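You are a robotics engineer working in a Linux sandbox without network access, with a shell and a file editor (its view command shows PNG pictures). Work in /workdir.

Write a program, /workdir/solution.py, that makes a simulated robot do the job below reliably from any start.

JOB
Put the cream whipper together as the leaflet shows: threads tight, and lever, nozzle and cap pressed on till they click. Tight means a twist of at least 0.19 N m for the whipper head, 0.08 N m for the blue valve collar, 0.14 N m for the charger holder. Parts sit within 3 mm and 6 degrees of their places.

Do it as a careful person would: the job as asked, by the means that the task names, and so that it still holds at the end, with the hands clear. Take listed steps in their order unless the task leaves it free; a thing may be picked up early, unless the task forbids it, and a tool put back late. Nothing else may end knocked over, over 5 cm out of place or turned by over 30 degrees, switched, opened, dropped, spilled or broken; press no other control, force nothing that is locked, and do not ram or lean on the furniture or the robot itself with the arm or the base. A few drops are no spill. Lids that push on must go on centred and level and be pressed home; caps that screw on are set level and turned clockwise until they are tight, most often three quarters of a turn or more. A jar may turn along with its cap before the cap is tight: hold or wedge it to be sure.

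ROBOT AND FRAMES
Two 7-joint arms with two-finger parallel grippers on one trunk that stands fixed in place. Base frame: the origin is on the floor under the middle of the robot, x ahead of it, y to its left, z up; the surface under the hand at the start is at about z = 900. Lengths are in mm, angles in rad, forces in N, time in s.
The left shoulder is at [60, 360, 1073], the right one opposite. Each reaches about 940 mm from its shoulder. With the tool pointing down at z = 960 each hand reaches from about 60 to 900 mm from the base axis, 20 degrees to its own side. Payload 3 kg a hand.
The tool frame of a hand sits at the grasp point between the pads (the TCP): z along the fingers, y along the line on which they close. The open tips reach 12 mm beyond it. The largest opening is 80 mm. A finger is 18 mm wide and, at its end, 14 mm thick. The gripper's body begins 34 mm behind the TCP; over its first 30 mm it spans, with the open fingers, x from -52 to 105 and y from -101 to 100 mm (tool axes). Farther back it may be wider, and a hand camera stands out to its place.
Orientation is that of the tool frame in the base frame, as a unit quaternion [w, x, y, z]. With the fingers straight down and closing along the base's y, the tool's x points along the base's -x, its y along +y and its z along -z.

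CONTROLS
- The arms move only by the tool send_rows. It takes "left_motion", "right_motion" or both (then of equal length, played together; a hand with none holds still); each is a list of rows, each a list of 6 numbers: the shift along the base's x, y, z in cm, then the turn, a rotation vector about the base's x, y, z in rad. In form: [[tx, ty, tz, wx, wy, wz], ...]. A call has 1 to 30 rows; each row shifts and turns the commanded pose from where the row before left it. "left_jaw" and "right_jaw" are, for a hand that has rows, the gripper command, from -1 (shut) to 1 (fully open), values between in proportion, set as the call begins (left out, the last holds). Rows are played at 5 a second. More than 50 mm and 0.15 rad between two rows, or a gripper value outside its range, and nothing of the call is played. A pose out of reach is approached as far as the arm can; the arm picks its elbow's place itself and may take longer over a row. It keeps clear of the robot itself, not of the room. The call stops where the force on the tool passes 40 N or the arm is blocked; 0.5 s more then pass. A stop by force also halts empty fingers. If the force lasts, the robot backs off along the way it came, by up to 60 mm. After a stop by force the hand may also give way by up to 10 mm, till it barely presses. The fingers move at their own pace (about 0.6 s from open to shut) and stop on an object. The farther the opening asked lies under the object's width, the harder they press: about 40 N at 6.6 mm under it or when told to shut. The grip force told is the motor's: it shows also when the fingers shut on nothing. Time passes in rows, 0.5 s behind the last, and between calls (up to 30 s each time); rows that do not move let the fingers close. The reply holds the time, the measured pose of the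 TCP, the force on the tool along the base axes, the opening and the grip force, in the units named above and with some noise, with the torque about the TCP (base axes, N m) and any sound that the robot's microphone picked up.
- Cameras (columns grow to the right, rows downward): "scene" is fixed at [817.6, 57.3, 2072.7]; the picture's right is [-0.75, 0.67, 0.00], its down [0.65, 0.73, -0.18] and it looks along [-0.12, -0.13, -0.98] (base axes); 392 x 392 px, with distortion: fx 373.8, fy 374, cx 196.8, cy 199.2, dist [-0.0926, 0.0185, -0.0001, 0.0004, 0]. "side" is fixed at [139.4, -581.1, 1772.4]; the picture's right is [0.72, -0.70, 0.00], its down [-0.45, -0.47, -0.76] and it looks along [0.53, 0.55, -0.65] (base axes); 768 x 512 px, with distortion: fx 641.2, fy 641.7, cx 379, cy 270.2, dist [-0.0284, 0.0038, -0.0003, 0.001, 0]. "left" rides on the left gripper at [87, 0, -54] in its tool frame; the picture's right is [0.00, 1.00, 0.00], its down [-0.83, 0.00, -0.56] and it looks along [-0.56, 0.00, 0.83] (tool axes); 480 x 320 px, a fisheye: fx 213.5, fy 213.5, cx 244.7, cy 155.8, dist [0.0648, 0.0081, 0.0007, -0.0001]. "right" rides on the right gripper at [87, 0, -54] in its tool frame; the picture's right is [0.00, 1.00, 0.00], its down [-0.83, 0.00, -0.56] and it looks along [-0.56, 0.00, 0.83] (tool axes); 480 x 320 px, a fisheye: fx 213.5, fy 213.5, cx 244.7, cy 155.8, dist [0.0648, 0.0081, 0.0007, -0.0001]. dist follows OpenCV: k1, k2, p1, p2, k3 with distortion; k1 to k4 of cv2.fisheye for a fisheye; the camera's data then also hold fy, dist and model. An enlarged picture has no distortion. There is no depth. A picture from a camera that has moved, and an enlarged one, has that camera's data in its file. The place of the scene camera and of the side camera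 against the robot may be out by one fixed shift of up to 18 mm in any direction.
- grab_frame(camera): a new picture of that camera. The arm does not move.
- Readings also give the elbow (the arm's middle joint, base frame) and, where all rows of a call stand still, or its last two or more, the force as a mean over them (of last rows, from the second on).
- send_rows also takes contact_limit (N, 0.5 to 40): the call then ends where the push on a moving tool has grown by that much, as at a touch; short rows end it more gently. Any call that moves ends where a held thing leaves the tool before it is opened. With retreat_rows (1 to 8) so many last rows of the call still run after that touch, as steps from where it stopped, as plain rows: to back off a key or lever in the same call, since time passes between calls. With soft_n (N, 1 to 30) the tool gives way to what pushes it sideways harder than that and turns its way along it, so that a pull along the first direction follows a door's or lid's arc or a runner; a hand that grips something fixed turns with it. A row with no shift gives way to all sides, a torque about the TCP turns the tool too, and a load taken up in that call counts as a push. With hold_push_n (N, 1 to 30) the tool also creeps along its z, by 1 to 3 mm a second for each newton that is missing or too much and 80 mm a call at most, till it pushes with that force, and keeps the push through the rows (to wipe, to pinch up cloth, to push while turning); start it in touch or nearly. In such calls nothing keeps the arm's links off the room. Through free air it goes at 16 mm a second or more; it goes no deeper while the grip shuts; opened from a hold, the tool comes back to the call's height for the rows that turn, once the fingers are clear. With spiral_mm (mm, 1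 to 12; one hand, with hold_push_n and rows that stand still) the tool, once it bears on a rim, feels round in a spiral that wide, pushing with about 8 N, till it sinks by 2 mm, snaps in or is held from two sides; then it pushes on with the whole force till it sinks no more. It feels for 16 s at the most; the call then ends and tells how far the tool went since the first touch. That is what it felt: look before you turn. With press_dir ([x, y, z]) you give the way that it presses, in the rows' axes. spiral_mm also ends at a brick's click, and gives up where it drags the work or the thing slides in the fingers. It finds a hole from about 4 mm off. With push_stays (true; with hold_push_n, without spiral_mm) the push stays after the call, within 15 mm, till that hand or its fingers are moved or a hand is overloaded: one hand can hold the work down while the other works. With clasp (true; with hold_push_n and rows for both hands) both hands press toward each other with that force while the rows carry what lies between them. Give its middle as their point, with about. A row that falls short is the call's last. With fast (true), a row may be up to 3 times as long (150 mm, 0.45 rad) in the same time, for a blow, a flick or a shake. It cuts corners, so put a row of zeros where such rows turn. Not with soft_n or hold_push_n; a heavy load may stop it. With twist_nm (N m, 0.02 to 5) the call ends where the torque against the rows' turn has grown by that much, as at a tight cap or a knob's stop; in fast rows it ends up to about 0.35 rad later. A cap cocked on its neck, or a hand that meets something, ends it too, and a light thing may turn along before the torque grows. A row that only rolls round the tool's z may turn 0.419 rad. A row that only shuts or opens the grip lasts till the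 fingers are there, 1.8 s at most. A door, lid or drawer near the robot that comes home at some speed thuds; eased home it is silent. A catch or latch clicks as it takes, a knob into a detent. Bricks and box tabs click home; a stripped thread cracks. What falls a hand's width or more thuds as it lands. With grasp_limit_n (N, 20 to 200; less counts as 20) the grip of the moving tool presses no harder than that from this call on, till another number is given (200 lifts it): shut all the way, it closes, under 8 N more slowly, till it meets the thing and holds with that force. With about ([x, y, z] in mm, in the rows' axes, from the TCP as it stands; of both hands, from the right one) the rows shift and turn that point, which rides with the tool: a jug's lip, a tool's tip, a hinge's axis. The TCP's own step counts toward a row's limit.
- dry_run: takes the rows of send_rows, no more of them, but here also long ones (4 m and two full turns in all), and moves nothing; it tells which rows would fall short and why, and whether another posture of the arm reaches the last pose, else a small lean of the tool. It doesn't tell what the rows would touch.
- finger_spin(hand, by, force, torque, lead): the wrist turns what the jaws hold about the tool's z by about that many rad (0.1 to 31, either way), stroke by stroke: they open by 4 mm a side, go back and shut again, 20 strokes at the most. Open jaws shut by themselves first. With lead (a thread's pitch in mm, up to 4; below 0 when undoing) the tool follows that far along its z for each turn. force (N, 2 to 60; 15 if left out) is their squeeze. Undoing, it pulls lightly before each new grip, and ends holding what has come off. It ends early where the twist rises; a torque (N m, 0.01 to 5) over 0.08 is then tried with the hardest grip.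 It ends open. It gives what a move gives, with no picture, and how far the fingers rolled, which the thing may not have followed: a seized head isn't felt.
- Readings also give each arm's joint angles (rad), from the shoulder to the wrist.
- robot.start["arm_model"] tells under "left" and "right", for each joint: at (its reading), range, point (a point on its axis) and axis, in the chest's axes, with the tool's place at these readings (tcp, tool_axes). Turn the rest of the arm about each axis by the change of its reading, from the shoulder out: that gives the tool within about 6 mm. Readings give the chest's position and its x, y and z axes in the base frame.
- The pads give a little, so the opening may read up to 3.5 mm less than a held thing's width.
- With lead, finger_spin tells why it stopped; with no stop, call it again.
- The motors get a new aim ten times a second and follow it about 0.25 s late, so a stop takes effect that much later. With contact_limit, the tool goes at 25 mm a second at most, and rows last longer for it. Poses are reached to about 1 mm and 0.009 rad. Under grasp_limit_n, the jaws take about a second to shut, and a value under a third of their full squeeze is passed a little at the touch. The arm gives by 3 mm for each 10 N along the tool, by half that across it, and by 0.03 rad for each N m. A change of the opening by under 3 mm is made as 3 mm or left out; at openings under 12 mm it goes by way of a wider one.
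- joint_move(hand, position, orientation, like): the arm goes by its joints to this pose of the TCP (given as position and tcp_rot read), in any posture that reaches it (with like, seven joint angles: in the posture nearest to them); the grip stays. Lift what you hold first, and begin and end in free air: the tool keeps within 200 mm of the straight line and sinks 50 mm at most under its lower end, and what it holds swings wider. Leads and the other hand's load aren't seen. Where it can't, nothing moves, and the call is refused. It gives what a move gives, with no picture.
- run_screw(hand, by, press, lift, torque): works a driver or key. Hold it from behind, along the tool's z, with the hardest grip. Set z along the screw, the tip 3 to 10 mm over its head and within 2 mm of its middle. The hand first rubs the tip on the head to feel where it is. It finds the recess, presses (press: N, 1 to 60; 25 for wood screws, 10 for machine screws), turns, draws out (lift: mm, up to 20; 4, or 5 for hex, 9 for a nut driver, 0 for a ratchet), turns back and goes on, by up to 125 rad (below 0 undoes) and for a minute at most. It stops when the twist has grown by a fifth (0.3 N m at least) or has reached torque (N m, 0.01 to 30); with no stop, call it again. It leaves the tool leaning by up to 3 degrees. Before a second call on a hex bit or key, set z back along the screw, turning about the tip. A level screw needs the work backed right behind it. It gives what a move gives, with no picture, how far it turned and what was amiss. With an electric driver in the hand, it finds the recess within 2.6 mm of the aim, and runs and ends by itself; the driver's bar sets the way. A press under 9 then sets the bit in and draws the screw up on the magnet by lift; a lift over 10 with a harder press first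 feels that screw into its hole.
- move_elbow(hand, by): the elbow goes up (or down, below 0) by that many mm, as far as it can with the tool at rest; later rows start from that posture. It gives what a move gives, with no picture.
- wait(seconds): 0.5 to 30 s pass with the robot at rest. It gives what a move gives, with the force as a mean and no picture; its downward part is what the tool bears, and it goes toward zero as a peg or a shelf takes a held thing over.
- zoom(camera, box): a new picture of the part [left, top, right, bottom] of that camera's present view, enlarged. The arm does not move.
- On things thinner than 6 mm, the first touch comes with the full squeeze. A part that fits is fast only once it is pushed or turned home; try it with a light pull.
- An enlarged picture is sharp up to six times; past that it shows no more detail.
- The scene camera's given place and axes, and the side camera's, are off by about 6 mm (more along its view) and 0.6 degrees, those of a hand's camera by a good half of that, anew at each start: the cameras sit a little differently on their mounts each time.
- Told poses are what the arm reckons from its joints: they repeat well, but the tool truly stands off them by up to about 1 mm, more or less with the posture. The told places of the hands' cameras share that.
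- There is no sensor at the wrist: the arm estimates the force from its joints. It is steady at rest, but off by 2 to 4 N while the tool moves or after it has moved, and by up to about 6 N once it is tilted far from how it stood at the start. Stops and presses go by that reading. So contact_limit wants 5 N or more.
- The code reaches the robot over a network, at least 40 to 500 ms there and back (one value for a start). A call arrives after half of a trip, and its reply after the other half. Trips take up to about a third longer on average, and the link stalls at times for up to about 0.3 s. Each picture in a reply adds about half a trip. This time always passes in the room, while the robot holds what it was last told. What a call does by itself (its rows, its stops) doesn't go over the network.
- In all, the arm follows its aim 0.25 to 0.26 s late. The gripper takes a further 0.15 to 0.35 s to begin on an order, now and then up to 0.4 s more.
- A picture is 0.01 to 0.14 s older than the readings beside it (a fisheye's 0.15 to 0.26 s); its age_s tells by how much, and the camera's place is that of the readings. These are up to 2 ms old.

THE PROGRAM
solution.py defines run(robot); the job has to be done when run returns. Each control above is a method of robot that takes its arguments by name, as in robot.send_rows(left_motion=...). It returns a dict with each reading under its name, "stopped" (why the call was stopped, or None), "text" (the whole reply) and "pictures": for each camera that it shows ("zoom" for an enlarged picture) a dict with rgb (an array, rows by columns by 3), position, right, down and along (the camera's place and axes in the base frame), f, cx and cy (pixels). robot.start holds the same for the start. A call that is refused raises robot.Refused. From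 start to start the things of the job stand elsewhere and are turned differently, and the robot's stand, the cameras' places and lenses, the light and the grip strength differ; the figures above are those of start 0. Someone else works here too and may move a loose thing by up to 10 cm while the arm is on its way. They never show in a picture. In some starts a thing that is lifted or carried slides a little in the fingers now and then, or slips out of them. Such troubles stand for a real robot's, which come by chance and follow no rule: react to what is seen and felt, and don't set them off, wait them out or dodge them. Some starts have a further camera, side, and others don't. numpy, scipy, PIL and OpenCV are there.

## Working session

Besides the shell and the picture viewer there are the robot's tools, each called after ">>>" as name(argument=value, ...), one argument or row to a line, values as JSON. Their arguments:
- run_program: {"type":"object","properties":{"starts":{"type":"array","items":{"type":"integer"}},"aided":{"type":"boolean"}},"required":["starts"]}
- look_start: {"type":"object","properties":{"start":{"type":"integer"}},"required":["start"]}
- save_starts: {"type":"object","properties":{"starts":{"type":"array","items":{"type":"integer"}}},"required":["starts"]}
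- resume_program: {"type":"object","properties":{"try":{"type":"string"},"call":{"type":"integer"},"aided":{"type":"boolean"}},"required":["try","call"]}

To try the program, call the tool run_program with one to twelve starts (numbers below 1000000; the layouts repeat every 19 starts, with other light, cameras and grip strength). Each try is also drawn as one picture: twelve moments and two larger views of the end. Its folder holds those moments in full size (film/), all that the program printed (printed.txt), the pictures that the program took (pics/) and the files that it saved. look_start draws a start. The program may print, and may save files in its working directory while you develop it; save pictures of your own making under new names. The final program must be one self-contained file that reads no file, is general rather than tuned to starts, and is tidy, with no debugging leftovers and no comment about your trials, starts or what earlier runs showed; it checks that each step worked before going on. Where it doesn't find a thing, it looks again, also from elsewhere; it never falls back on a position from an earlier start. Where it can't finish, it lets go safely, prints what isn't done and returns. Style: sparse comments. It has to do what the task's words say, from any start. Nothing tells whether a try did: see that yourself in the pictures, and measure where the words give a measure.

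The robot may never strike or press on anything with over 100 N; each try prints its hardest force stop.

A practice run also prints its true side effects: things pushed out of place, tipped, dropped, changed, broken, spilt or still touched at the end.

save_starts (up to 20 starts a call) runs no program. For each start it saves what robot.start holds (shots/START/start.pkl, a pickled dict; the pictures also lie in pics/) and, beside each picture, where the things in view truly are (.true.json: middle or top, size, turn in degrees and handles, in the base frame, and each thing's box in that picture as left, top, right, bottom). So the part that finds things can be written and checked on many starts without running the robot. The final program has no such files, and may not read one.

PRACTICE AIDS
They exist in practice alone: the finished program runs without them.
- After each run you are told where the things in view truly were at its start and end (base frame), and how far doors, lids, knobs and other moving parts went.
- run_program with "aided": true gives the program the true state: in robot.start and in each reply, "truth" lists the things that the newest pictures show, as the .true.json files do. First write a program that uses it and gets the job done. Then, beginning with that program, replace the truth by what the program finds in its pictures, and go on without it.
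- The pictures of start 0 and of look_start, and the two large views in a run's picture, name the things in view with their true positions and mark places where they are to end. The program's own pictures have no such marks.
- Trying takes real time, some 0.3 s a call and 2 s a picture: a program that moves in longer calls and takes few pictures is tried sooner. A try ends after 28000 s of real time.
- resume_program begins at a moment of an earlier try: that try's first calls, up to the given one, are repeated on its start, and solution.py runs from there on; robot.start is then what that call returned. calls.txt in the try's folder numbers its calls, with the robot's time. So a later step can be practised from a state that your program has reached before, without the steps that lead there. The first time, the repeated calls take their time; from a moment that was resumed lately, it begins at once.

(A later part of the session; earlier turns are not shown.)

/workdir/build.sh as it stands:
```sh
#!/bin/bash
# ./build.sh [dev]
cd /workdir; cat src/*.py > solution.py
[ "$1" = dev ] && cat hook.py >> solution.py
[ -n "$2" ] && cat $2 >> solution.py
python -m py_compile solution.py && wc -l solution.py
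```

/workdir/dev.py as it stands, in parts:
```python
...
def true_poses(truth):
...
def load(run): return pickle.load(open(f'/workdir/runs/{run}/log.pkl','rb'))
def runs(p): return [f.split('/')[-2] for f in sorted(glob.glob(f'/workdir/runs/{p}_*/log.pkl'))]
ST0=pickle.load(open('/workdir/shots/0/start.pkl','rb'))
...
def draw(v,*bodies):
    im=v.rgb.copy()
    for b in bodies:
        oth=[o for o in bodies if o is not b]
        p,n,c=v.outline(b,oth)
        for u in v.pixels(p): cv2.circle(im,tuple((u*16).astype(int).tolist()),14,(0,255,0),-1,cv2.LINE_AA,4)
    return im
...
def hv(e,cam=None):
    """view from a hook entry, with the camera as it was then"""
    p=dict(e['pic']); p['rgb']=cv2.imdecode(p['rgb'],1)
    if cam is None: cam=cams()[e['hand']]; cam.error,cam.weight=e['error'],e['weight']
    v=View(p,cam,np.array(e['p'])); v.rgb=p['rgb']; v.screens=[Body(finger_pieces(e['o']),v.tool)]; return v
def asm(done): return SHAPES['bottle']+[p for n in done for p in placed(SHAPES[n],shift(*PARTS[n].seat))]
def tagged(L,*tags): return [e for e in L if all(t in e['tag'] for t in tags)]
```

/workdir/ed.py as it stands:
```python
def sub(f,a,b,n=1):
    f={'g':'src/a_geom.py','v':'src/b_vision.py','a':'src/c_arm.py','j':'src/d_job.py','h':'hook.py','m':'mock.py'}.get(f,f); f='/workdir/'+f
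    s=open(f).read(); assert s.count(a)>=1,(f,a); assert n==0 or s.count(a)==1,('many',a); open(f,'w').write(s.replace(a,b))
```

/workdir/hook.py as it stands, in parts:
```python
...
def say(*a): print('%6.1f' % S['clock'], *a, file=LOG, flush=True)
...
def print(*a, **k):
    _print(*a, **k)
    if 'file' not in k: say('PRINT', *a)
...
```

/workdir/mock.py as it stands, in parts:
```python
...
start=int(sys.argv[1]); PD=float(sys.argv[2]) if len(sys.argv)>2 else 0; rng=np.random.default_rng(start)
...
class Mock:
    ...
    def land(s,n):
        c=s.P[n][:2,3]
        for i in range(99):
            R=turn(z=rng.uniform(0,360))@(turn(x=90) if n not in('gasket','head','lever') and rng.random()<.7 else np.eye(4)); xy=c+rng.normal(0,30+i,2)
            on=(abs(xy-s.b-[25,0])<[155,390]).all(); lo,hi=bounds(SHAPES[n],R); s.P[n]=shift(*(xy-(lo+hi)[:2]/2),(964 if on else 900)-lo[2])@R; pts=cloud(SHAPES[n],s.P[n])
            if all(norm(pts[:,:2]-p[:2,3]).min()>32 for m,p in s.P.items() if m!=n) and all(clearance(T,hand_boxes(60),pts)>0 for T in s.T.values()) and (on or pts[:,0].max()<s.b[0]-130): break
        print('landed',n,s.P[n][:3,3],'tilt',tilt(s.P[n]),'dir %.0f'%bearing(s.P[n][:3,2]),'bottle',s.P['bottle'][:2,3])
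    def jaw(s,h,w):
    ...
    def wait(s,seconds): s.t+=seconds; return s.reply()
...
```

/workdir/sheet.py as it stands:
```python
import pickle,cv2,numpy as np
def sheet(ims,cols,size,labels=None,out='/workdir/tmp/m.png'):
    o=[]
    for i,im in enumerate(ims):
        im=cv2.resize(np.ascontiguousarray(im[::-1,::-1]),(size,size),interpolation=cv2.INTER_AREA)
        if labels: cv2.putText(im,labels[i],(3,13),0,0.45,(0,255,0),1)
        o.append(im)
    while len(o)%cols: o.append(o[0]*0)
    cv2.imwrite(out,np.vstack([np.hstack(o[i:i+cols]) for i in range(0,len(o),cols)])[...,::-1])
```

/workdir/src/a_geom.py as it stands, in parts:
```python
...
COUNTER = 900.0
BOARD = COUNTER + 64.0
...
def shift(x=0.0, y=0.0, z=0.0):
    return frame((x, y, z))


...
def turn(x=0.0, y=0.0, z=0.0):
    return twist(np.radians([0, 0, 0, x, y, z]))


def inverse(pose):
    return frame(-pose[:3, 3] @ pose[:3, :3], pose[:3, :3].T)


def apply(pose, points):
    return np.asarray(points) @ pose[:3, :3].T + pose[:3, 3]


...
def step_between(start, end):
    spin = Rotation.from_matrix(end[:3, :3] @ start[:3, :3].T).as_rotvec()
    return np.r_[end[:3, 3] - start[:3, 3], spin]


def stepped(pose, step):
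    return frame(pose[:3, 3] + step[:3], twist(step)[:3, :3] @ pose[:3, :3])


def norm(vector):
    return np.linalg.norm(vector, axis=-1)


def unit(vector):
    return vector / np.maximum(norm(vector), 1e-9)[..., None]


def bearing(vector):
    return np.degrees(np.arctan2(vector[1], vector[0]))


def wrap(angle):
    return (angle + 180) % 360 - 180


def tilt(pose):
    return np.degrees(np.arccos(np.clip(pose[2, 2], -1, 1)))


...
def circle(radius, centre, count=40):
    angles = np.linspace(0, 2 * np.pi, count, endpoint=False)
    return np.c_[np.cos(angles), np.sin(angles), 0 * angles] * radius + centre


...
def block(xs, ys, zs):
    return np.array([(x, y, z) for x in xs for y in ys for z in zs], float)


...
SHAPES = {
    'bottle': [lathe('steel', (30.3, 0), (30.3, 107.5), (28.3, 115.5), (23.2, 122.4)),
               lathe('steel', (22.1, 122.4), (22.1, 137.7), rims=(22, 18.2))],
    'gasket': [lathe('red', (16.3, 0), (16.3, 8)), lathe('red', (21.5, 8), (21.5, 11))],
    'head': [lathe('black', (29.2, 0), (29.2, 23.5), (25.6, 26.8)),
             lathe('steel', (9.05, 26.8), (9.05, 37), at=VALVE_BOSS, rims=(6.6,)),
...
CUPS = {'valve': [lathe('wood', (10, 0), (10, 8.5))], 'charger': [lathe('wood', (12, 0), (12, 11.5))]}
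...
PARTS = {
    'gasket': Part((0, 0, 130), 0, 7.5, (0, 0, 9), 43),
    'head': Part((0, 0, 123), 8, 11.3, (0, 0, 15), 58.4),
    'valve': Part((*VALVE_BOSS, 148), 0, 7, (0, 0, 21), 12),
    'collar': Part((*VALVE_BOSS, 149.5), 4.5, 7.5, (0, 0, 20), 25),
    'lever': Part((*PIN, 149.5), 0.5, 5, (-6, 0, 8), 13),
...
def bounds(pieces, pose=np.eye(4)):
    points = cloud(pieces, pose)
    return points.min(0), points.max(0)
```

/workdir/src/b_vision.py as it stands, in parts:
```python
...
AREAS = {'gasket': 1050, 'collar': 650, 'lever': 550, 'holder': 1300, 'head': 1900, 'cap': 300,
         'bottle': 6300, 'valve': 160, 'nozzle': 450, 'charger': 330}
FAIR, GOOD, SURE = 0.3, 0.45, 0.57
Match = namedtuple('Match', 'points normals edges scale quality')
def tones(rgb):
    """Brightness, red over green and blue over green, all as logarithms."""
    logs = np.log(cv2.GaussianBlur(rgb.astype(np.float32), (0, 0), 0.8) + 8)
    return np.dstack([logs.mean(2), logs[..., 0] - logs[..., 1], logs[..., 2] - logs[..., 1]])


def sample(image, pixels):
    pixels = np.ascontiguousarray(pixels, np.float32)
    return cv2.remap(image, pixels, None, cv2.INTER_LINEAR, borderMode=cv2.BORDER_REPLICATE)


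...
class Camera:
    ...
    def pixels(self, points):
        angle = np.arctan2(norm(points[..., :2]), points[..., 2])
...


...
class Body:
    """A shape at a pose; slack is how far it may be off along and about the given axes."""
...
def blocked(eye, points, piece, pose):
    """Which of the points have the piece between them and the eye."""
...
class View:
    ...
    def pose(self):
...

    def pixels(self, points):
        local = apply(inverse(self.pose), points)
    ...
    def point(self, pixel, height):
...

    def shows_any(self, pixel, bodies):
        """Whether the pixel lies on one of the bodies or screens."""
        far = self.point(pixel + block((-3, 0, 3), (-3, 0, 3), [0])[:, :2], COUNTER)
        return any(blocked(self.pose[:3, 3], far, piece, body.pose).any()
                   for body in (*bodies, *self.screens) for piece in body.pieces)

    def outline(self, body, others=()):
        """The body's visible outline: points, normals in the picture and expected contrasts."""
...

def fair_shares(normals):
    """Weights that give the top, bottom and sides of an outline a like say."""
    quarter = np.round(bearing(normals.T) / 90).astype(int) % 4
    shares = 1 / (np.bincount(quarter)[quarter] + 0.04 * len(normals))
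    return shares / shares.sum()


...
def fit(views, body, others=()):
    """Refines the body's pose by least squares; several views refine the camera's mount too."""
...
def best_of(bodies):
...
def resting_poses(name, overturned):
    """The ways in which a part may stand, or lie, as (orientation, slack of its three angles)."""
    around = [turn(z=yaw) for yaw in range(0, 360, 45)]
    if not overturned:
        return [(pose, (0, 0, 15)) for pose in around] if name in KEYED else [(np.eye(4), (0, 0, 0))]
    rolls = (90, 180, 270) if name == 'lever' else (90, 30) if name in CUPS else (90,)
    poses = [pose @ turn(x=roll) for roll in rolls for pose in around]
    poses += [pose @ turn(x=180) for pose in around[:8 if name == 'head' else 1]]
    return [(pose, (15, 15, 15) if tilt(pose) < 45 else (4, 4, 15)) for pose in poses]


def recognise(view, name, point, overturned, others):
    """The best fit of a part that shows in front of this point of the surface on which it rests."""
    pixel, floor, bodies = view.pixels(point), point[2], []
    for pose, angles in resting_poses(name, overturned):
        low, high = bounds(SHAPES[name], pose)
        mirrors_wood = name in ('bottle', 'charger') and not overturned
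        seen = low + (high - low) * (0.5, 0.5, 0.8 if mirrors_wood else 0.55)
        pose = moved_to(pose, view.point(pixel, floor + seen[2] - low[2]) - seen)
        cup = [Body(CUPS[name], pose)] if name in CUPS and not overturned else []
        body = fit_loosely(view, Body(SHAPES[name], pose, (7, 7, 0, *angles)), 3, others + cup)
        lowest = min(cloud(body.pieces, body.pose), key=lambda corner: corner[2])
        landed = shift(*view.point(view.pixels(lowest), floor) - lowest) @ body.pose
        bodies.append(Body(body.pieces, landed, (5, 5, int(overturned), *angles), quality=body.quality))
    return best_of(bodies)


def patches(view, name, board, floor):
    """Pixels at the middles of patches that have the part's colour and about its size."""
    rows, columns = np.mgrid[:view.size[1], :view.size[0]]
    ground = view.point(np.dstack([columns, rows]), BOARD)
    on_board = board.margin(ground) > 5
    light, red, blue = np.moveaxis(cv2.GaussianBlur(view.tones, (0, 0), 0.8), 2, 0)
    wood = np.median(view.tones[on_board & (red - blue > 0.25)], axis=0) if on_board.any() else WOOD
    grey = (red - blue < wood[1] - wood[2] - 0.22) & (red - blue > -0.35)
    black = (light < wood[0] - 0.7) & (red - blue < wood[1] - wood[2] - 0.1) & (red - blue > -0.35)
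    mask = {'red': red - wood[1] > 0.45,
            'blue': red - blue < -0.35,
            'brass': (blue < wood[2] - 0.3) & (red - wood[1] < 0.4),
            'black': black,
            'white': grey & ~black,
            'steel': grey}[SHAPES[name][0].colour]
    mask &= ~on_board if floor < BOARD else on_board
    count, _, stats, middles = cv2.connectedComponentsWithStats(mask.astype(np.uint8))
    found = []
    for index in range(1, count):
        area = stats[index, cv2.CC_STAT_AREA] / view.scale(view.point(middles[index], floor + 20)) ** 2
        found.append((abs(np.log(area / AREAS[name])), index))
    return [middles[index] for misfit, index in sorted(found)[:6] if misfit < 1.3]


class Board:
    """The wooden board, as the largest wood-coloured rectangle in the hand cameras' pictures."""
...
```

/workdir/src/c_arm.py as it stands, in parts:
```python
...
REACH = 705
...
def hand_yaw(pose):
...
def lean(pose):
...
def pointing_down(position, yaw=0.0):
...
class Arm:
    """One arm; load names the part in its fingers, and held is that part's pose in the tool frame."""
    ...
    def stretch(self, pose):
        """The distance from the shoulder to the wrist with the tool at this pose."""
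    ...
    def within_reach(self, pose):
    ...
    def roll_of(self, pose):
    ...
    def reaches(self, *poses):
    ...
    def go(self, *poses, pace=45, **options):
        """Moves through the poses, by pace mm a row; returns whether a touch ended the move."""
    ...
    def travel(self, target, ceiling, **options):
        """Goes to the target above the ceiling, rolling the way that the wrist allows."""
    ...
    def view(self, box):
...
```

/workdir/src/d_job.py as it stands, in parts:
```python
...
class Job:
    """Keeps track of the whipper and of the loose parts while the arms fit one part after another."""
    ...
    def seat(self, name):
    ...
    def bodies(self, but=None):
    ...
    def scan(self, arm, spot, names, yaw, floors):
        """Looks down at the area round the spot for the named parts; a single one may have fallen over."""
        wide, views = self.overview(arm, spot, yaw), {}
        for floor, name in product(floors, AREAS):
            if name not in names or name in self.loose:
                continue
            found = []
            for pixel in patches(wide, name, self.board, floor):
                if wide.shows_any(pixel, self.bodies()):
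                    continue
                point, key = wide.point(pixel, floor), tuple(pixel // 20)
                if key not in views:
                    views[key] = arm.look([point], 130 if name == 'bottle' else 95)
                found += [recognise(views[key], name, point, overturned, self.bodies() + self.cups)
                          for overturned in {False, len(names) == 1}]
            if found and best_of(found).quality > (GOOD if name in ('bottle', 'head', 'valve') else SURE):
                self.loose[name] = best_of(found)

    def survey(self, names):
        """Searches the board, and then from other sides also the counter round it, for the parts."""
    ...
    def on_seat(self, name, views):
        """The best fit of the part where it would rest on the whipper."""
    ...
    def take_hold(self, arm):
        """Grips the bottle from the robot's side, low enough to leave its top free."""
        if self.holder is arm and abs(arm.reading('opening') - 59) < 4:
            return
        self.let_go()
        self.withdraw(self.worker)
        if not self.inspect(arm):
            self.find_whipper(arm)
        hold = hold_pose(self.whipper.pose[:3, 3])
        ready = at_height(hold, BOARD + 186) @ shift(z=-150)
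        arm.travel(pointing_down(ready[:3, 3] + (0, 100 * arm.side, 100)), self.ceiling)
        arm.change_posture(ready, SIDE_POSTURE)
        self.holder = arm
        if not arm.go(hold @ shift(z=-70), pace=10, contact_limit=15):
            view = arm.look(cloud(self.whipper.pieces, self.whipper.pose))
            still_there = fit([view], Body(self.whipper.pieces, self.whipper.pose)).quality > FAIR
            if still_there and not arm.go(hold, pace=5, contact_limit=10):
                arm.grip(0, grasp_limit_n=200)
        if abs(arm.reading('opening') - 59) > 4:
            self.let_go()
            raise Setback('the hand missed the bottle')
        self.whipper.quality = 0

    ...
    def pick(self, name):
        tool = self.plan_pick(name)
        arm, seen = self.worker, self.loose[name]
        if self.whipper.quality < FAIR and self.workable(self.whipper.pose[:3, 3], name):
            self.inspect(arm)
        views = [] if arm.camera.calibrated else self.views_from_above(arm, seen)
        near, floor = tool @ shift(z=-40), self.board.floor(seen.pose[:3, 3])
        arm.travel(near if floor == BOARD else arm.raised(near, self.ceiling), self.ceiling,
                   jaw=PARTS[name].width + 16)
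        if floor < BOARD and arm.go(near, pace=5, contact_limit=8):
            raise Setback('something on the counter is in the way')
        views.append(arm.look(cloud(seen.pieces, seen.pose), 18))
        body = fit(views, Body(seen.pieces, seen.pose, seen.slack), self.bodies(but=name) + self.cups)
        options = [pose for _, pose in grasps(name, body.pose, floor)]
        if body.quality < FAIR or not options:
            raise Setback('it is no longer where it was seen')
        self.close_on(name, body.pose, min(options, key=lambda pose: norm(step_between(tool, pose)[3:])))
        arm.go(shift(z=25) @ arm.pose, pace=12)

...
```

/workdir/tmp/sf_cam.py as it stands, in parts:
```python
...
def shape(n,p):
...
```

View /workdir/tmp/m.png

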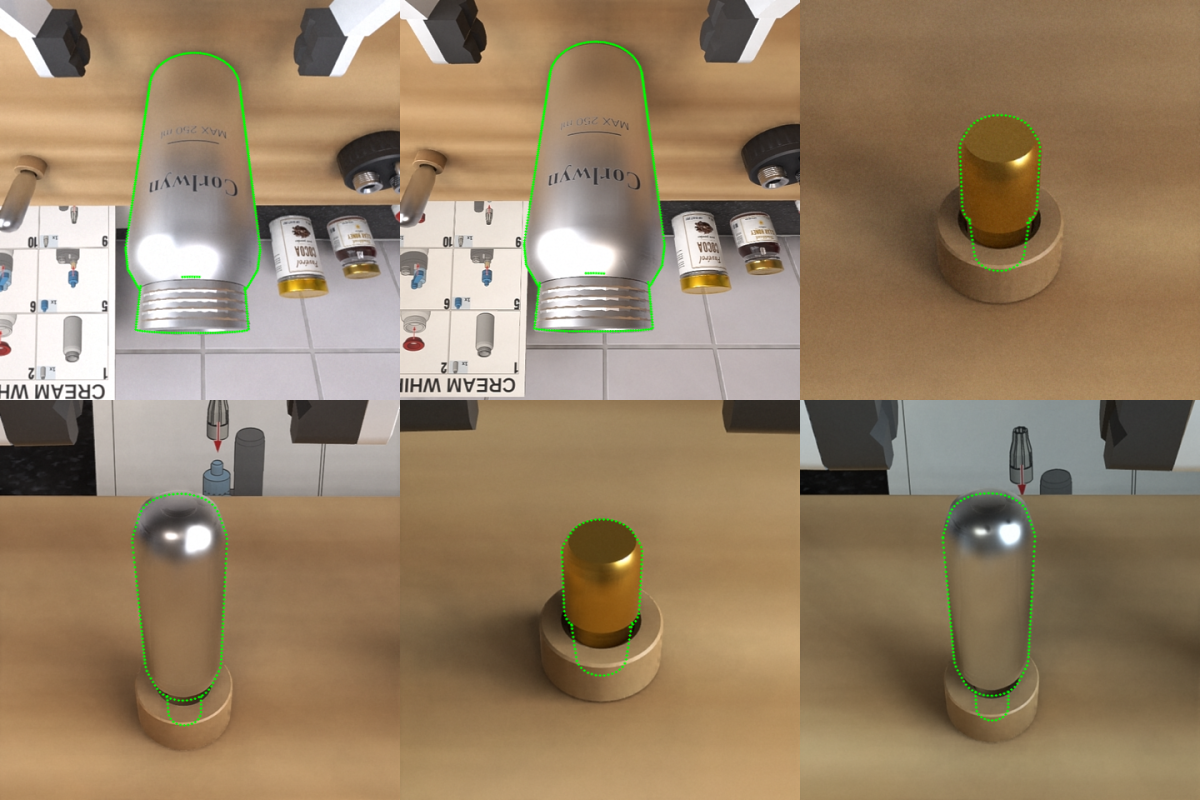

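```bash
cd /workdir && export PYTHONPATH=.:$PYTHONPATH && python - <<'E'
from ed import sub
sub('a',"""    def within_reach(self, pose):
        while self.stretch(pose) > REACH:""","""    def within_reach(self, pose, reach=REACH):
        while self.stretch(pose) > reach:""")
sub('a',"""            path += [stepped(start, step * (index + 1) / count) for index in range(count)]
""","""            path += [self.within_reach(stepped(start, step * (index + 1) / count), REACH + 8)
                     for index in range(count)]
""")
E
cat > tmp/dry.py <<'E'
def run(robot):
    rng = np.random.default_rng(int(robot.start['left_position'][0] * 10)); out = []
    for h in ('left', 'right'):
        arm = Arm(robot, h); arm.go(arm.park)
    for h in ('left', 'right'):
        arm = Arm(robot, h); arm.reply = robot.wait(seconds=0.5); ways = []
        arm.go = lambda *w, **k: ways.append(w)
        while len(ways) < 150:
            low = rng.random() < .5
            if low: t = pointing_down((rng.uniform(540, 830), arm.side * rng.uniform(-50, 450), 980), rng.uniform(-180, 180)) @ turn(y=rng.choice([42, 42, 36, 20, -20]))
            else: t = pointing_down((rng.uniform(570, 630), arm.side * rng.uniform(-80, 100), rng.uniform(1200, 1260)), rng.uniform(-180, 180)) @ turn(y=-rng.choice([48, 54, 20]))
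            if not arm.reaches(t): continue
            arm.travel(t, 1180); w = [arm.pose, *ways[-1]] + ([] if low else [shift(z=-80) @ t])
            path = []
            for a, b in zip(w, w[1:]):
                s = step_between(a, b); n = int(max(norm(s[:3]) / 70, norm(s[3:]) / .3)) + 1
                if norm(s) > 1e-3: path += [arm.within_reach(stepped(a, s * (i + 1) / n), REACH + 8) for i in range(n)]
            path = path[:30]
            rows = np.array([step_between(*p) for p in zip([arm.pose, *path], path)]) / np.repeat([10, 1], 3)
            try: r = robot.dry_run(**{h + '_motion': rows.tolist()})['text']
            except robot.Refused as e: r = 'REFUSED ' + str(e)
            out.append((h, path, r))
    pickle.dump(out, open('dry.pkl', 'wb'))
E
./build.sh dev tmp/dry.py
```

```text
1385 solution.py
```

>>> run_program(
  starts=[0],
  aided=true,
)

```text
start 0: the program ran to its end; ended at 47 s after 304 calls; force stops 0; side effects: none; picture: runs/015_start0/film.png
truly, at the start (base frame, mm): whipper bottle middle [660.0, 40.0, 1033.0], turned -90.0 degrees; red gasket middle [600.0, 190.0, 969.0], turned -90.0 degrees; brass valve middle [600.0, 310.0, 977.0], turned -90.0 degrees; cream charger middle [745.0, -110.0, 997.0], turned -90.0 degrees; whipper head middle [730.0, 195.0, 982.0], turned -90.0 degrees; blue valve collar middle [730.0, 320.0, 983.0], turned -90.0 degrees; blue lever middle [601.0, -100.0, 972.0], turned -90.0 degrees; charger holder middle [745.0, -200.0, 1000.0], turned -90.0 degrees; white nozzle middle [615.0, -200.0, 986.0], turned -90.0 degrees; red nozzle cap middle [675.0, -280.0, 972.0], turned -90.0 degrees; kitchen scale tare button middle [664.0, 465.0, 919.0], slid to -0.0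 (shut 0.0, open 2.0); pastry board middle [685.0, 40.0, 938.0], turned -90.0 degrees; dial middle [890.0, 350.0, 948.0], turned to 0.0 degrees (shut 0.0, open 355.0)
truly, at the end (base frame, mm): whipper bottle middle [660.0, 40.0, 1033.0], turned -90.0 degrees; red gasket middle [600.0, 190.0, 969.0], turned -90.0 degrees; brass valve middle [600.0, 310.0, 977.0], turned -90.0 degrees; cream charger middle [745.0, -110.0, 997.0], turned -90.0 degrees; whipper head middle [730.0, 195.0, 982.0], turned -90.0 degrees; blue valve collar middle [730.0, 320.0, 983.0], turned -90.0 degrees; blue lever middle [601.0, -100.0, 972.0], turned -90.0 degrees; charger holder middle [745.0, -200.0, 1000.0], turned -90.0 degrees; white nozzle middle [615.0, -200.0, 986.0], turned -90.0 degrees; red nozzle cap middle [675.0, -280.0, 972.0], turned -90.0 degrees; kitchen scale tare button middle [664.0, 465.0, 919.0], slid to -0.0 (shut 0.0, open 2.0)
truly, parts that move: kitchen scale tare button slides from 0 (shut) to 2 (open) mm: -0 at the start, -0 to -0 on the way, -0 at the end; dial turns from 0 (shut) to 355 (open) degrees: 0 at the start, 0 to 0 on the way, 0 at the end
```

```bash
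cd /workdir && export PYTHONPATH=.:$PYTHONPATH && python - <<'E'
from dev import *
import re
D=pickle.load(open(glob.glob('runs/015*/dry.pkl')[0],'rb'))
from collections import Counter
print(Counter(re.sub(r'[-\d.]+','#',r)[:90] for h,p,r in D).most_common(5))
n=0
for h,p,r in D:
    a=Arm(type('R',(),dict(start=ST0)),h)
    if 'short by' in r:
        n+=1
        m=re.findall(r'row (\d+): ([^;]*); short by ([\d.]+) mm(?: and ([\d.]+))?',r)
        if n<2: print(r)
        if m:
            i=int(m[0][0])-1; print(h[0],'row',i+1,len(p),'st %.0f roll %.0f lean %.0f'%(a.stretch(p[i]),a.roll_of(p[i]),lean(p[i])),p[i][:3,3].round(),'dir %.0f'%wrap(bearing(p[i][:3,2])-bearing(p[i][:3,3]-a.shoulder)),[(x[1][:20],x[2],x[3]) for x in (m[0],m[-1])])
print(n,len(D))
E
```

```text
[('every row is in reach', 300)]
0 300
```

```bash
cd /workdir && export PYTHONPATH=.:$PYTHONPATH OMP_NUM_THREADS=1 && sed -i 's/REACH + 8/REACH + 6/' src/c_arm.py && python - <<'E'
from dev import *
ims=[];lab=[]
def tr(e,n): return next(t for t in e['truth'] if t['name'].endswith(n))
for r in runs('014'):
    L=load(r); k=0
    fin=tr(L[-1],'charger')
    for e in L[::-1]:
        t=tr(e,'charger')
        if 'overview' in e['tag'] and t['tilt']>80 and t['centre'][2]>800:
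            v=hv(e); u=v.pixels(np.array(t['centre']))
            if (u>30).all() and (u<v.size-30).all() and k<3:
                k+=1; im=cv2.getRectSubPix(v.rgb,(160,160),tuple(u)); ims.append(im); lab.append('%s %.0f %s'%(r[-2:],e['clock'],v.size))
for r in runs('014')[1:]:
    L=load(r); e=[e for e in L if 'scan' in e['tag'] and 'overview' not in e['tag']]
    for e in e[::-1]:
        t=tr(e,'cap'); v=hv(e); u=v.pixels(np.array(t['centre']))
        if (abs(u-240)<100).all(): ims.append(cv2.getRectSubPix(v.rgb,(80,80),tuple(u))); lab.append(''); break
e=[e for e in tagged(L,'pick')][-1]; ims.append(hv(e).rgb); lab.append('')
sheet(ims,7,170,lab)
E
```

```text
(no output)
```

View /workdir/tmp/m.png

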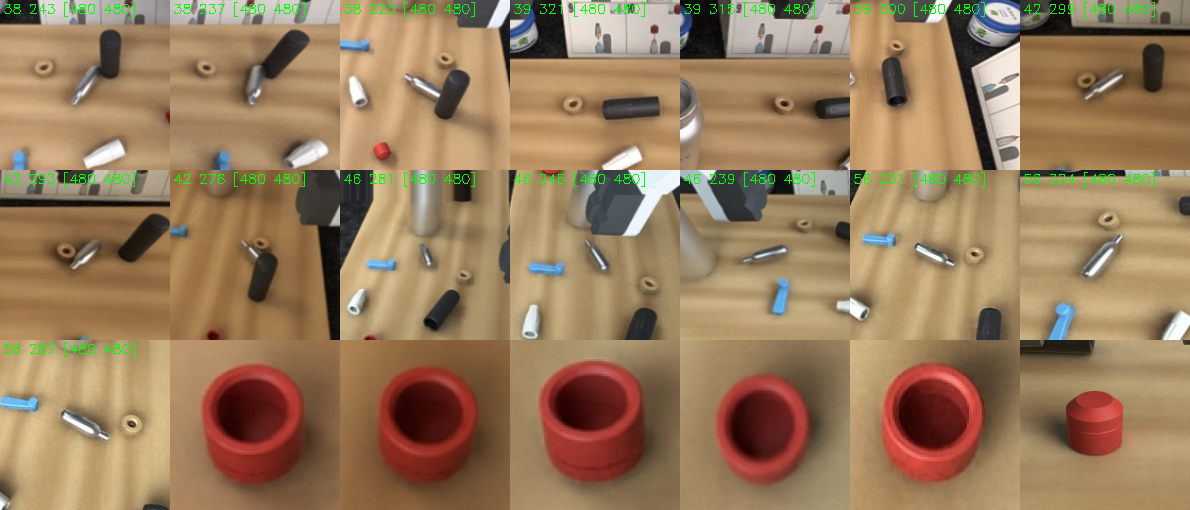

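```bash
cd /workdir && export PYTHONPATH=.:$PYTHONPATH OMP_NUM_THREADS=1 && cat >> dev.py <<'E'
def tr(e,n): return next(t for t in e['truth'] if t['name'].endswith(n))
def board_of(e):
    b=Board.__new__(Board); b.pose=shift(*tr(e,'board')['centre'][:2],BOARD); b.half=np.array([155,390]); return b
E
python - <<'E'
from dev import *
ims=[];lab=[]
for r in runs('014'):
    L=load(r); res=[]
    for e in L:
        t=tr(e,'charger')
        if t['tilt']>80 and t['centre'][2]>950 and ('scan' in e['tag'] or 'overview' in e['tag']):
            v=hv(e); c=np.array(t['centre']); u=v.pixels(c)
            if not ((u>50).all() and (u<v.size-50).all()): continue
            if 'overview' in e['tag']:
                P=patches(v,'charger',board_of(L[-1]),BOARD); d=[norm(v.point(p,c[2])-c) for p in P]
                res.append('%.0f:'%e['clock']+('H' if v.shows_any(u,[]) else '')+('#%d/%d %.0f'%(np.argmin(d),len(d),min(d)) if d else 'none'))
            elif not v.shows_any(u,[]):
                oth=[Body(SHAPES[n],p) for n,p in e['loose'].items() if n!='charger']
                b=recognise(v,'charger',v.point(u+(4,4),BOARD),True,oth); res.append('[%.0f q%.2f d%.0f]'%(e['clock'],b.quality,norm(apply(b.pose,(0,0,33))-c)))
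                if b.quality<.62: ims.append(cv2.getRectSubPix(draw(v,b),(220,220),tuple(u)))
    print(r,*res)
sheet(ims[:10],5,240)
E
```

```text
014_start38 182:#1/2 96 [182 q0.72 d11] 189:#1/2 97 [189 q0.87 d4] 218:#1/2 97 223:#1/2 96 237:#2/3 96 243:#1/2 96
014_start39
014_start42 226:#2/3 3 [226 q0.77 d1] 235:#0/2 138 [235 q0.86 d3] 269:#2/3 2 276:#0/2 138 293:#2/3 2 299:#1/4 2
014_start46 160:#2/4 4 [160 q0.77 d2] 167:#3/5 5 [167 q0.45 d2] 200:#2/3 1 206:#2/3 5 239:#2/4 4 245:#1/3 6 281:#0/3 4
014_start48
014_start56 194:#2/4 5 [194 q0.56 d2] 206:#2/4 3 [206 q0.63 d2] 278:#1/3 5 287:#2/3 1 324:#2/3 6 331:#2/4 2
```

View /workdir/tmp/m.png

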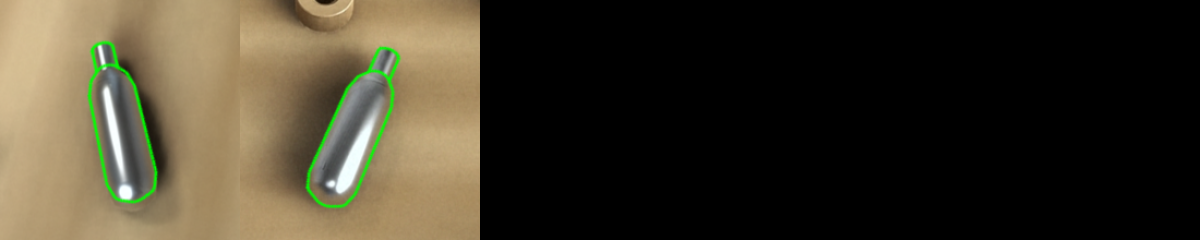

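```bash
cd /workdir && export PYTHONPATH=.:$PYTHONPATH OMP_NUM_THREADS=1 OPENBLAS_NUM_THREADS=1 && python - <<'E'
from ed import sub
sub('v','''    def shows_any(self, pixel, bodies):
        """Whether the pixel lies on one of the bodies or screens."""
        far = self.point(pixel + block((-3, 0, 3), (-3, 0, 3), [0])[:, :2], COUNTER)
        return any(blocked(self.pose[:3, 3], far, piece, body.pose).any()
                   for body in (*bodies, *self.screens) for piece in body.pieces)
''','''    def covered_by(self, bodies):
        """A mask of the pixels on or next to the bodies and screens."""
        mask = np.zeros(self.tones.shape[:2], np.uint8)
        for body in (*bodies, *self.screens):
            for piece in body.pieces:
                pixels = self.pixels(apply(body.pose, piece.corners)).clip(-5000, 5000)
                cv2.fillConvexPoly(mask, cv2.convexHull(pixels.astype(np.int32)), 1)
        return cv2.dilate(mask, np.ones((9, 9))) > 0
''')
sub('v','''def fair_shares(normals):
    """Weights that give the top, bottom and sides of an outline a like say."""
    quarter = np.round(bearing(normals.T) / 90).astype(int) % 4
''','''def quarters(normals):
    return np.round(bearing(normals.T) / 90).astype(int) % 4


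def fair_shares(normals):
    """Weights that give the top, bottom and sides of an outline a like say."""
    quarter = quarters(normals)
''')
sub('v','''    rolls = (90, 180, 270) if name == 'lever' else (90, 30) if name in CUPS else (90,)
''','''    rolls = {'lever': (90, 180, 270), 'valve': (90, 30), 'charger': (90, 30), 'nozzle': (92,)}.get(name, (90,))
''')
sub('v',"else (4, 4, 15)) for pose in poses]","else (0.3, 0.3, 15)) for pose in poses]")
sub('v','''def recognise(view''','''def hollow_agrees(view, cap):
    """Whether the cap's nearer end is dark in its middle just if that is its open end."""
    facing = unit(apply(inverse(cap.pose), view.pose[:3, 3]))[2]
    rings = [circle(radius, (0, 0, 13.5 * (facing > 0))) for radius in (2, 8)]
    middle, rim = np.median(sample(view.tones, view.pixels(apply(cap.pose, rings)))[..., 0], axis=1)
    return abs(facing) < 0.5 or (rim - middle > 0.2) == (facing < 0)


def credit(view, name, body, others):
    """How far a fit can be believed: it has to be in full view and to rest as the part can."""
    propped = any(norm(other.pose[:3, 3] - body.pose[:3, 3]) < 12 for other in others)
    if 5 < tilt(body.pose) < 85 and not propped or name == 'cap' and not hollow_agrees(view, body):
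        return 0.0
    return np.mean(np.bincount(quarters(view.outline(body, others)[1]), minlength=4) > 3)


def recognise(view''')
sub('v','''        bodies.append(Body(body.pieces, landed, (5, 5, int(overturned), *angles), quality=body.quality))
''','''        quality = body.quality * credit(view, name, body, others)
        bodies.append(Body(body.pieces, landed, (5, 5, 0.3 * overturned, *angles), quality=quality))
''')
sub('v','def patches(view, name, board, floor):','def patches(view, name, board, floor, known):')
sub('v',"""            'steel': grey}[SHAPES[name][0].colour]
    mask &= ~on_board if floor < BOARD else on_board
""","""            'steel': grey & (on_board | ~black)}[SHAPES[name][0].colour]
    mask &= (on_board == (floor == BOARD)) & ~view.covered_by(known)
""")
sub('v',"FAIR, GOOD, SURE = 0.3, 0.45, 0.57","FAINT, FAIR, GOOD, SURE = 0.25, 0.3, 0.45, 0.55")
sub('j',"""            for pixel in patches(wide, name, self.board, floor):
                if wide.shows_any(pixel, self.bodies()):
                    continue
""","""            for pixel in patches(wide, name, self.board, floor, self.bodies()):
""")
sub('j',"self.whipper.pose)).quality > FAIR\n","self.whipper.pose)).quality > FAINT\n")
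sub('j',"if body.quality < FAIR or not options","if body.quality < FAINT or not options")
E
cat > tmp/t_survey.py <<'E'
from dev import *
R=runs('013')+runs('014')
for r in R[int(sys.argv[1])::2]:
    L=load(r); L0=[e for e in L if 'survey' in e['tag'] and 'find' not in e['tag']]
    bd=board_of(L[-1]); loose={}; out=[]; false=[]
    idx=[i for i,e in enumerate(L0) if e['box'][0]==95 and e['box'][2]==395]+[len(L0)]
    for a,b in zip(idx,idx[1:]):
        wide=hv(L0[a]); V=[hv(e) for e in L0[a+1:b]]
        for n in AREAS:
            if n in loose: continue
            found=[]
            for p in patches(wide,n,bd,BOARD,list(loose.values())):
                pt=wide.point(p,BOARD); v=min(V,key=lambda v:abs(v.pixels(pt)-240).max())
                if abs(v.pixels(pt)-240).max()>190: v=wide
                f=recognise(v,n,pt,False,list(loose.values())); found.append(f)
                f.ok=norm(apply(f.pose,np.mean(bounds(SHAPES[n]),0))[:2]-tr(L0[-1],n)['centre'][:2])<12
                if not f.ok and f.quality>.3: false.append('%s %.2f'%(n,f.quality))
            if found and best_of(found).quality>(GOOD if n in('bottle','head','valve') else SURE):
                loose[n]=best_of(found); out.append('%s%s %.2f'%(n[:3],'' if loose[n].ok else '!!!',loose[n].quality))
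    print(r,*out,'MISSING',[n for n in AREAS if n not in loose],'false',false)
E
python tmp/t_survey.py 0 > tmp/o0.txt & python tmp/t_survey.py 1; wait; cat tmp/o0.txt
cat > tmp/t_cap.py <<'E'
from dev import *
for r in runs('014')+runs('013')[:4]:
    L=load(r); res=[]
    for e in L:
        if 'scan' in e['tag'] and e['box'][0]!=95:
          for n in('cap','valve'):
            try: t=tr(e,n)
            except StopIteration: continue
            v=hv(e); c=np.array(t['centre']); u=v.pixels(c)
            if (abs(u-240)<100).all():
                b=best_of([recognise(v,n,v.point(u,BOARD),o,[]) for o in(0,1)]); res.append('%s %d/%.0f q%.2f'%(n,t['tilt'],tilt(b.pose),b.quality))
    print(r,*res,sep='; ')
E
python tmp/t_cap.py
```

```text
013_start20 gas 1.00 col 1.00 hea 0.79 bot 0.66 val 0.60 lev 1.00 hol 0.98 noz 0.73 cha 0.67 cap 1.00 MISSING [] false []
013_start23 gas 1.00 col 1.00 hea 0.81 val 0.62 lev 1.00 hol 0.98 bot 0.66 noz 0.83 cha 0.76 cap 1.00 MISSING [] false []
013_start27 gas 1.00 col 1.00 hea 0.78 bot 0.68 val 0.52 lev 0.96 hol 0.97 noz 0.77 cha 0.84 cap 0.88 MISSING [] false ['nozzle 0.46']
013_start37 gas 1.00 col 1.00 hea 0.65 val 0.63 lev 0.99 hol 0.94 bot 0.73 noz 0.65 cha 0.79 cap 1.00 MISSING [] false ['nozzle 0.36']
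014_start39 gas 0.99 col 1.00 hea 0.81 val 0.70 lev 1.00 hol 0.99 bot 0.67 noz 0.68 cha 0.84 cap 1.00 MISSING [] false ['nozzle 0.32']
014_start46 gas 0.97 col 1.00 hea 0.69 val 0.52 lev 0.93 hol 0.97 bot 0.76 noz 0.68 cha 0.74 cap 1.00 MISSING [] false ['nozzle 0.32', 'nozzle 0.39']
014_start56 gas 1.00 col 0.91 hea 0.67 bot 0.60 val 0.62 lev 0.97 hol 0.98 noz 0.74 cha 0.81 cap 1.00 MISSING [] false ['nozzle 0.40']
013_start19 gas 0.99 col 1.00 hea 0.82 val 0.64 lev 1.00 hol 0.97 bot 0.68 noz 0.60 cha 0.86 cap 1.00 MISSING [] false ['holder 0.33', 'charger 0.45', 'charger 0.32', 'nozzle 0.33', 'nozzle 0.37']
013_start21 gas 1.00 col 1.00 hea 0.76 bot 0.61 val 0.67 lev 0.97 hol 0.97 noz 0.75 cha 0.81 cap 0.97 MISSING [] false ['nozzle 0.39']
013_start25 gas 0.99 col 1.00 hea 0.74 val 0.67 lev 0.97 hol 0.96 cap 1.00 bot 0.77 noz 0.70 cha 0.80 MISSING [] false ['nozzle 0.41', 'charger 0.49', 'nozzle 0.37']
013_start29 gas 1.00 col 1.00 hea 0.81 bot 0.60 val 0.70 lev 1.00 hol 0.98 cap 0.79 noz 0.78 cha 0.81 MISSING [] false []
014_start38 gas 1.00 col 1.00 hea 0.75 val 0.70 lev 1.00 hol 0.95 cap 0.96 bot 0.79 noz 0.80 cha 0.79 MISSING [] false ['nozzle 0.31', 'charger 0.31', 'nozzle 0.47']
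014_start42 gas 0.99 col 1.00 hea 0.71 val 0.64 lev 1.00 hol 0.98 bot 0.70 noz 0.78 cha 0.88 cap 0.99 MISSING [] false []
014_start48 gas 0.99 col 1.00 hea 0.68 val 0.58 lev 0.95 hol 0.98 bot 0.72 noz 0.62 cha 0.76 cap 0.73 MISSING [] false ['nozzle 0.40']
014_start38; valve 0/0 q0.68; cap 0/0 q1.00; valve 90/90 q0.77; valve 90/90 q0.72; cap 90/90 q1.00; cap 90/90 q0.97
014_start39; valve 0/0 q0.67; cap 0/0 q1.00; valve 90/90 q0.72; valve 90/90 q0.89; cap 180/180 q1.00; cap 180/180 q0.99
014_start42; valve 0/0 q0.64; cap 0/0 q0.97; valve 90/90 q0.69; valve 90/90 q0.54; cap 180/180 q1.00; cap 180/180 q1.00
014_start46; valve 0/180 q0.68; cap 0/0 q1.00; valve 90/90 q0.66; valve 90/90 q0.74; cap 180/180 q1.00; cap 180/180 q0.97
014_start48; valve 0/4 q0.71; cap 0/0 q0.71; valve 90/90 q0.83; valve 90/90 q0.63; cap 180/180 q0.99; cap 180/180 q0.93
014_start56; valve 0/3 q0.73; cap 0/0 q1.00; valve 90/90 q0.55; valve 90/90 q0.59; cap 180/180 q0.99; cap 180/180 q0.99
013_start19; valve 0/0 q0.65; cap 0/0 q1.00
013_start20; valve 0/0 q0.63; cap 0/0 q1.00
013_start21; valve 0/4 q0.64; cap 0/0 q0.97
013_start23; valve 0/0 q0.60; valve 0/0 q0.62; valve 0/4 q0.69; cap 0/0 q1.00
```

```bash
cd /workdir && export PYTHONPATH=.:$PYTHONPATH OMP_NUM_THREADS=1 OPENBLAS_NUM_THREADS=1 && python - <<'E'
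from ed import sub
sub('v',"""    poses += [pose @ turn(x=180) for pose in around[:8 if name == 'head' else 1]]
""","""    poses += [turn(x=180)] * (name in ('gasket', 'head', 'cap'))
""")
sub('j',"""        for floor, name in product(floors, AREAS):
            if name not in names or name in self.loose:
                continue
            found = []
""","""        for floor, name in product(floors, names):
            found = [self.loose[name]] if name in self.loose else []
            if found and floor == COUNTER:
                continue
""")
sub('j',"self.survey(list(SHAPES))","self.survey(list(AREAS))")
E
cat > tmp/t_seat.py <<'E'
from dev import *
J=Job.__new__(Job)
for r in ['013_start%d'%s for s in(19,20,21,25,37)][int(sys.argv[1])::2]:
    L=load(r); I=[e for e in L if 'views_from_above' in e['tag'] and 'take_hold' not in e['tag'] and 'pick' not in e['tag']]; pos=[];neg=[]
    for a,b in zip(I[::2],I[1::2]):
        d=a['done']; V=[hv(a)]; V.append(hv(b,V[0].camera)); n=d[-1]
        J.whipper=Body(asm(d[:-1]),a['whipper']); f=J.on_seat(n,V); o=inverse(J.seat(n))@f.pose
        pos.append('%s %.2f d%.1f t%.0f'%(n[:3],f.quality,norm(o[:3,3]),tilt(o)))
        if len(d)<9 and n!='head':
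            n=list(PARTS)[len(d)]; J.whipper=Body(asm(d),a['whipper']); neg.append('%s %.2f'%(n[:3],J.on_seat(n,V).quality))
    print(r,*pos,sep='; '); print('   neg',*neg)
E
python tmp/t_seat.py 0 > tmp/o0.txt & python tmp/t_seat.py 1; wait; cat tmp/o0.txt
cat > tmp/t_fw.py <<'E'
from dev import *
rng=np.random.default_rng(1)
for r in (runs('013')+runs('014'))[int(sys.argv[1])::2]:
    L=load(r); W=[e for e in L if e['box'][0]==95 and e['box'][2]==395 and any(t['name'].endswith('bottle') for t in e['truth'])]
    res=[]
    for e in W:
        P=true_poses(e['truth'])['bottle']
        if norm(np.array(e['p'][:2])+(60,0)-P[:2,3])>130 or abs(hand_yaw(hv(e).tool))>5 or len(res)>1: continue
        stood=shift(*rng.uniform(-65,65,2))@P; wide=hv(e); offsets=np.arange(-100,101,25); t=time.time()
        tries=[fit([wide],Body(asm(e['done']),shift(*o)@stood,(10,10,0,0,0,10))) for o in block(offsets,offsets,[0]) if norm(o)<115]
        res.append(' '.join('q%.2f d%.0f'%(b.quality,norm(b.pose[:2,3]-P[:2,3])) for b in sorted(tries,key=lambda b:-b.quality)[:3])+' %.0fs'%(time.time()-t))
    print(r,*res,sep=' | ')
E
python tmp/t_fw.py 0 > tmp/o0.txt & python tmp/t_fw.py 1; wait; cat tmp/o0.txt
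```

```text
013_start20; gas 1.00 d1.2 t1; hea 0.82 d0.7 t0; val 0.80 d1.1 t1; col 0.92 d0.8 t0; lev 0.90 d1.3 t0; cha 0.76 d0.6 t1; hol 0.94 d0.8 t1; noz 0.87 d3.6 t1; cap 0.93 d1.6 t0
   neg hea 0.17 col 0.29 lev 0.40 cha 0.18 hol 0.30 noz 0.33 cap 0.17
013_start25; gas 1.00 d0.6 t0; hea 0.83 d1.0 t0; val 0.77 d0.6 t1; col 0.89 d0.3 t1; lev 0.86 d1.2 t2; cha 0.67 d1.5 t0; hol 0.94 d0.6 t1; noz 0.87 d3.4 t1; cap 0.98 d0.7 t1
   neg hea 0.16 col 0.25 lev 0.36 cha 0.25 hol 0.22 noz 0.39 cap 0.13
013_start19; gas 0.99 d0.3 t1; hea 0.83 d1.0 t0; val 0.75 d0.6 t0; col 0.92 d0.4 t1; lev 0.94 d1.2 t1; cha 0.72 d0.8 t1; hol 0.97 d0.7 t1; noz 0.86 d3.7 t1; cap 0.99 d1.3 t1
   neg hea 0.17 col 0.29 lev 0.19 cha 0.20 hol 0.26 noz 0.18 cap 0.17
013_start21; gas 0.97 d0.8 t1; hea 0.79 d0.8 t0; val 0.76 d1.0 t1; col 0.89 d0.9 t1; lev 0.93 d1.8 t2; cha 0.69 d1.5 t0; hol 0.93 d1.2 t1; noz 0.85 d4.6 t1; cap 0.97 d1.2 t0
   neg hea 0.14 col 0.23 lev 0.38 cha 0.18 hol 0.15 noz 0.10 cap 0.17
013_start37; gas 0.96 d0.6 t1; hea 0.75 d0.5 t1; val 0.78 d0.7 t1; col 0.90 d3.0 t2; lev 0.87 d1.6 t1; cha 0.76 d1.2 t0; hol 0.97 d0.5 t0; noz 0.88 d3.5 t1; cap 1.00 d1.6 t0
   neg hea 0.17 col 0.23 lev 0.34 cha 0.17 hol 0.24 noz 0.34 cap 0.32
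013_start20 | q0.51 d2 q0.49 d2 q0.49 d2 4s
013_start23 | q0.70 d5 q0.70 d5 q0.70 d5 3s
013_start27 | q0.37 d80 q0.35 d4 q0.35 d1 3s | q0.37 d2 q0.36 d2 q0.35 d84 3s
013_start37 | q0.50 d3 q0.50 d3 q0.49 d3 3s
014_start39 | q0.60 d3 q0.60 d3 q0.59 d4 3s | q0.54 d1 q0.54 d1 q0.53 d1 3s
014_start46 | q0.60 d1 q0.60 d1 q0.59 d2 3s
014_start56 | q0.59 d3 q0.58 d3 q0.58 d3 4s
013_start19 | q0.64 d3 q0.63 d3 q0.62 d3 3s
013_start21 | q0.54 d5 q0.54 d5 q0.53 d5 3s
013_start25 | q0.63 d6 q0.62 d6 q0.61 d6 3s
013_start29 | q0.64 d2 q0.63 d2 q0.62 d2 3s
014_start38 | q0.63 d2 q0.63 d2 q0.63 d2 3s | q0.68 d1 q0.67 d1 q0.67 d1 3s
014_start42 | q0.42 d2 q0.42 d2 q0.40 d2 3s | q0.55 d0 q0.54 d0 q0.54 d0 3s
014_start48 | q0.35 d5 q0.33 d5 q0.32 d93 3s | q0.46 d3 q0.46 d1 q0.45 d1 3s
```

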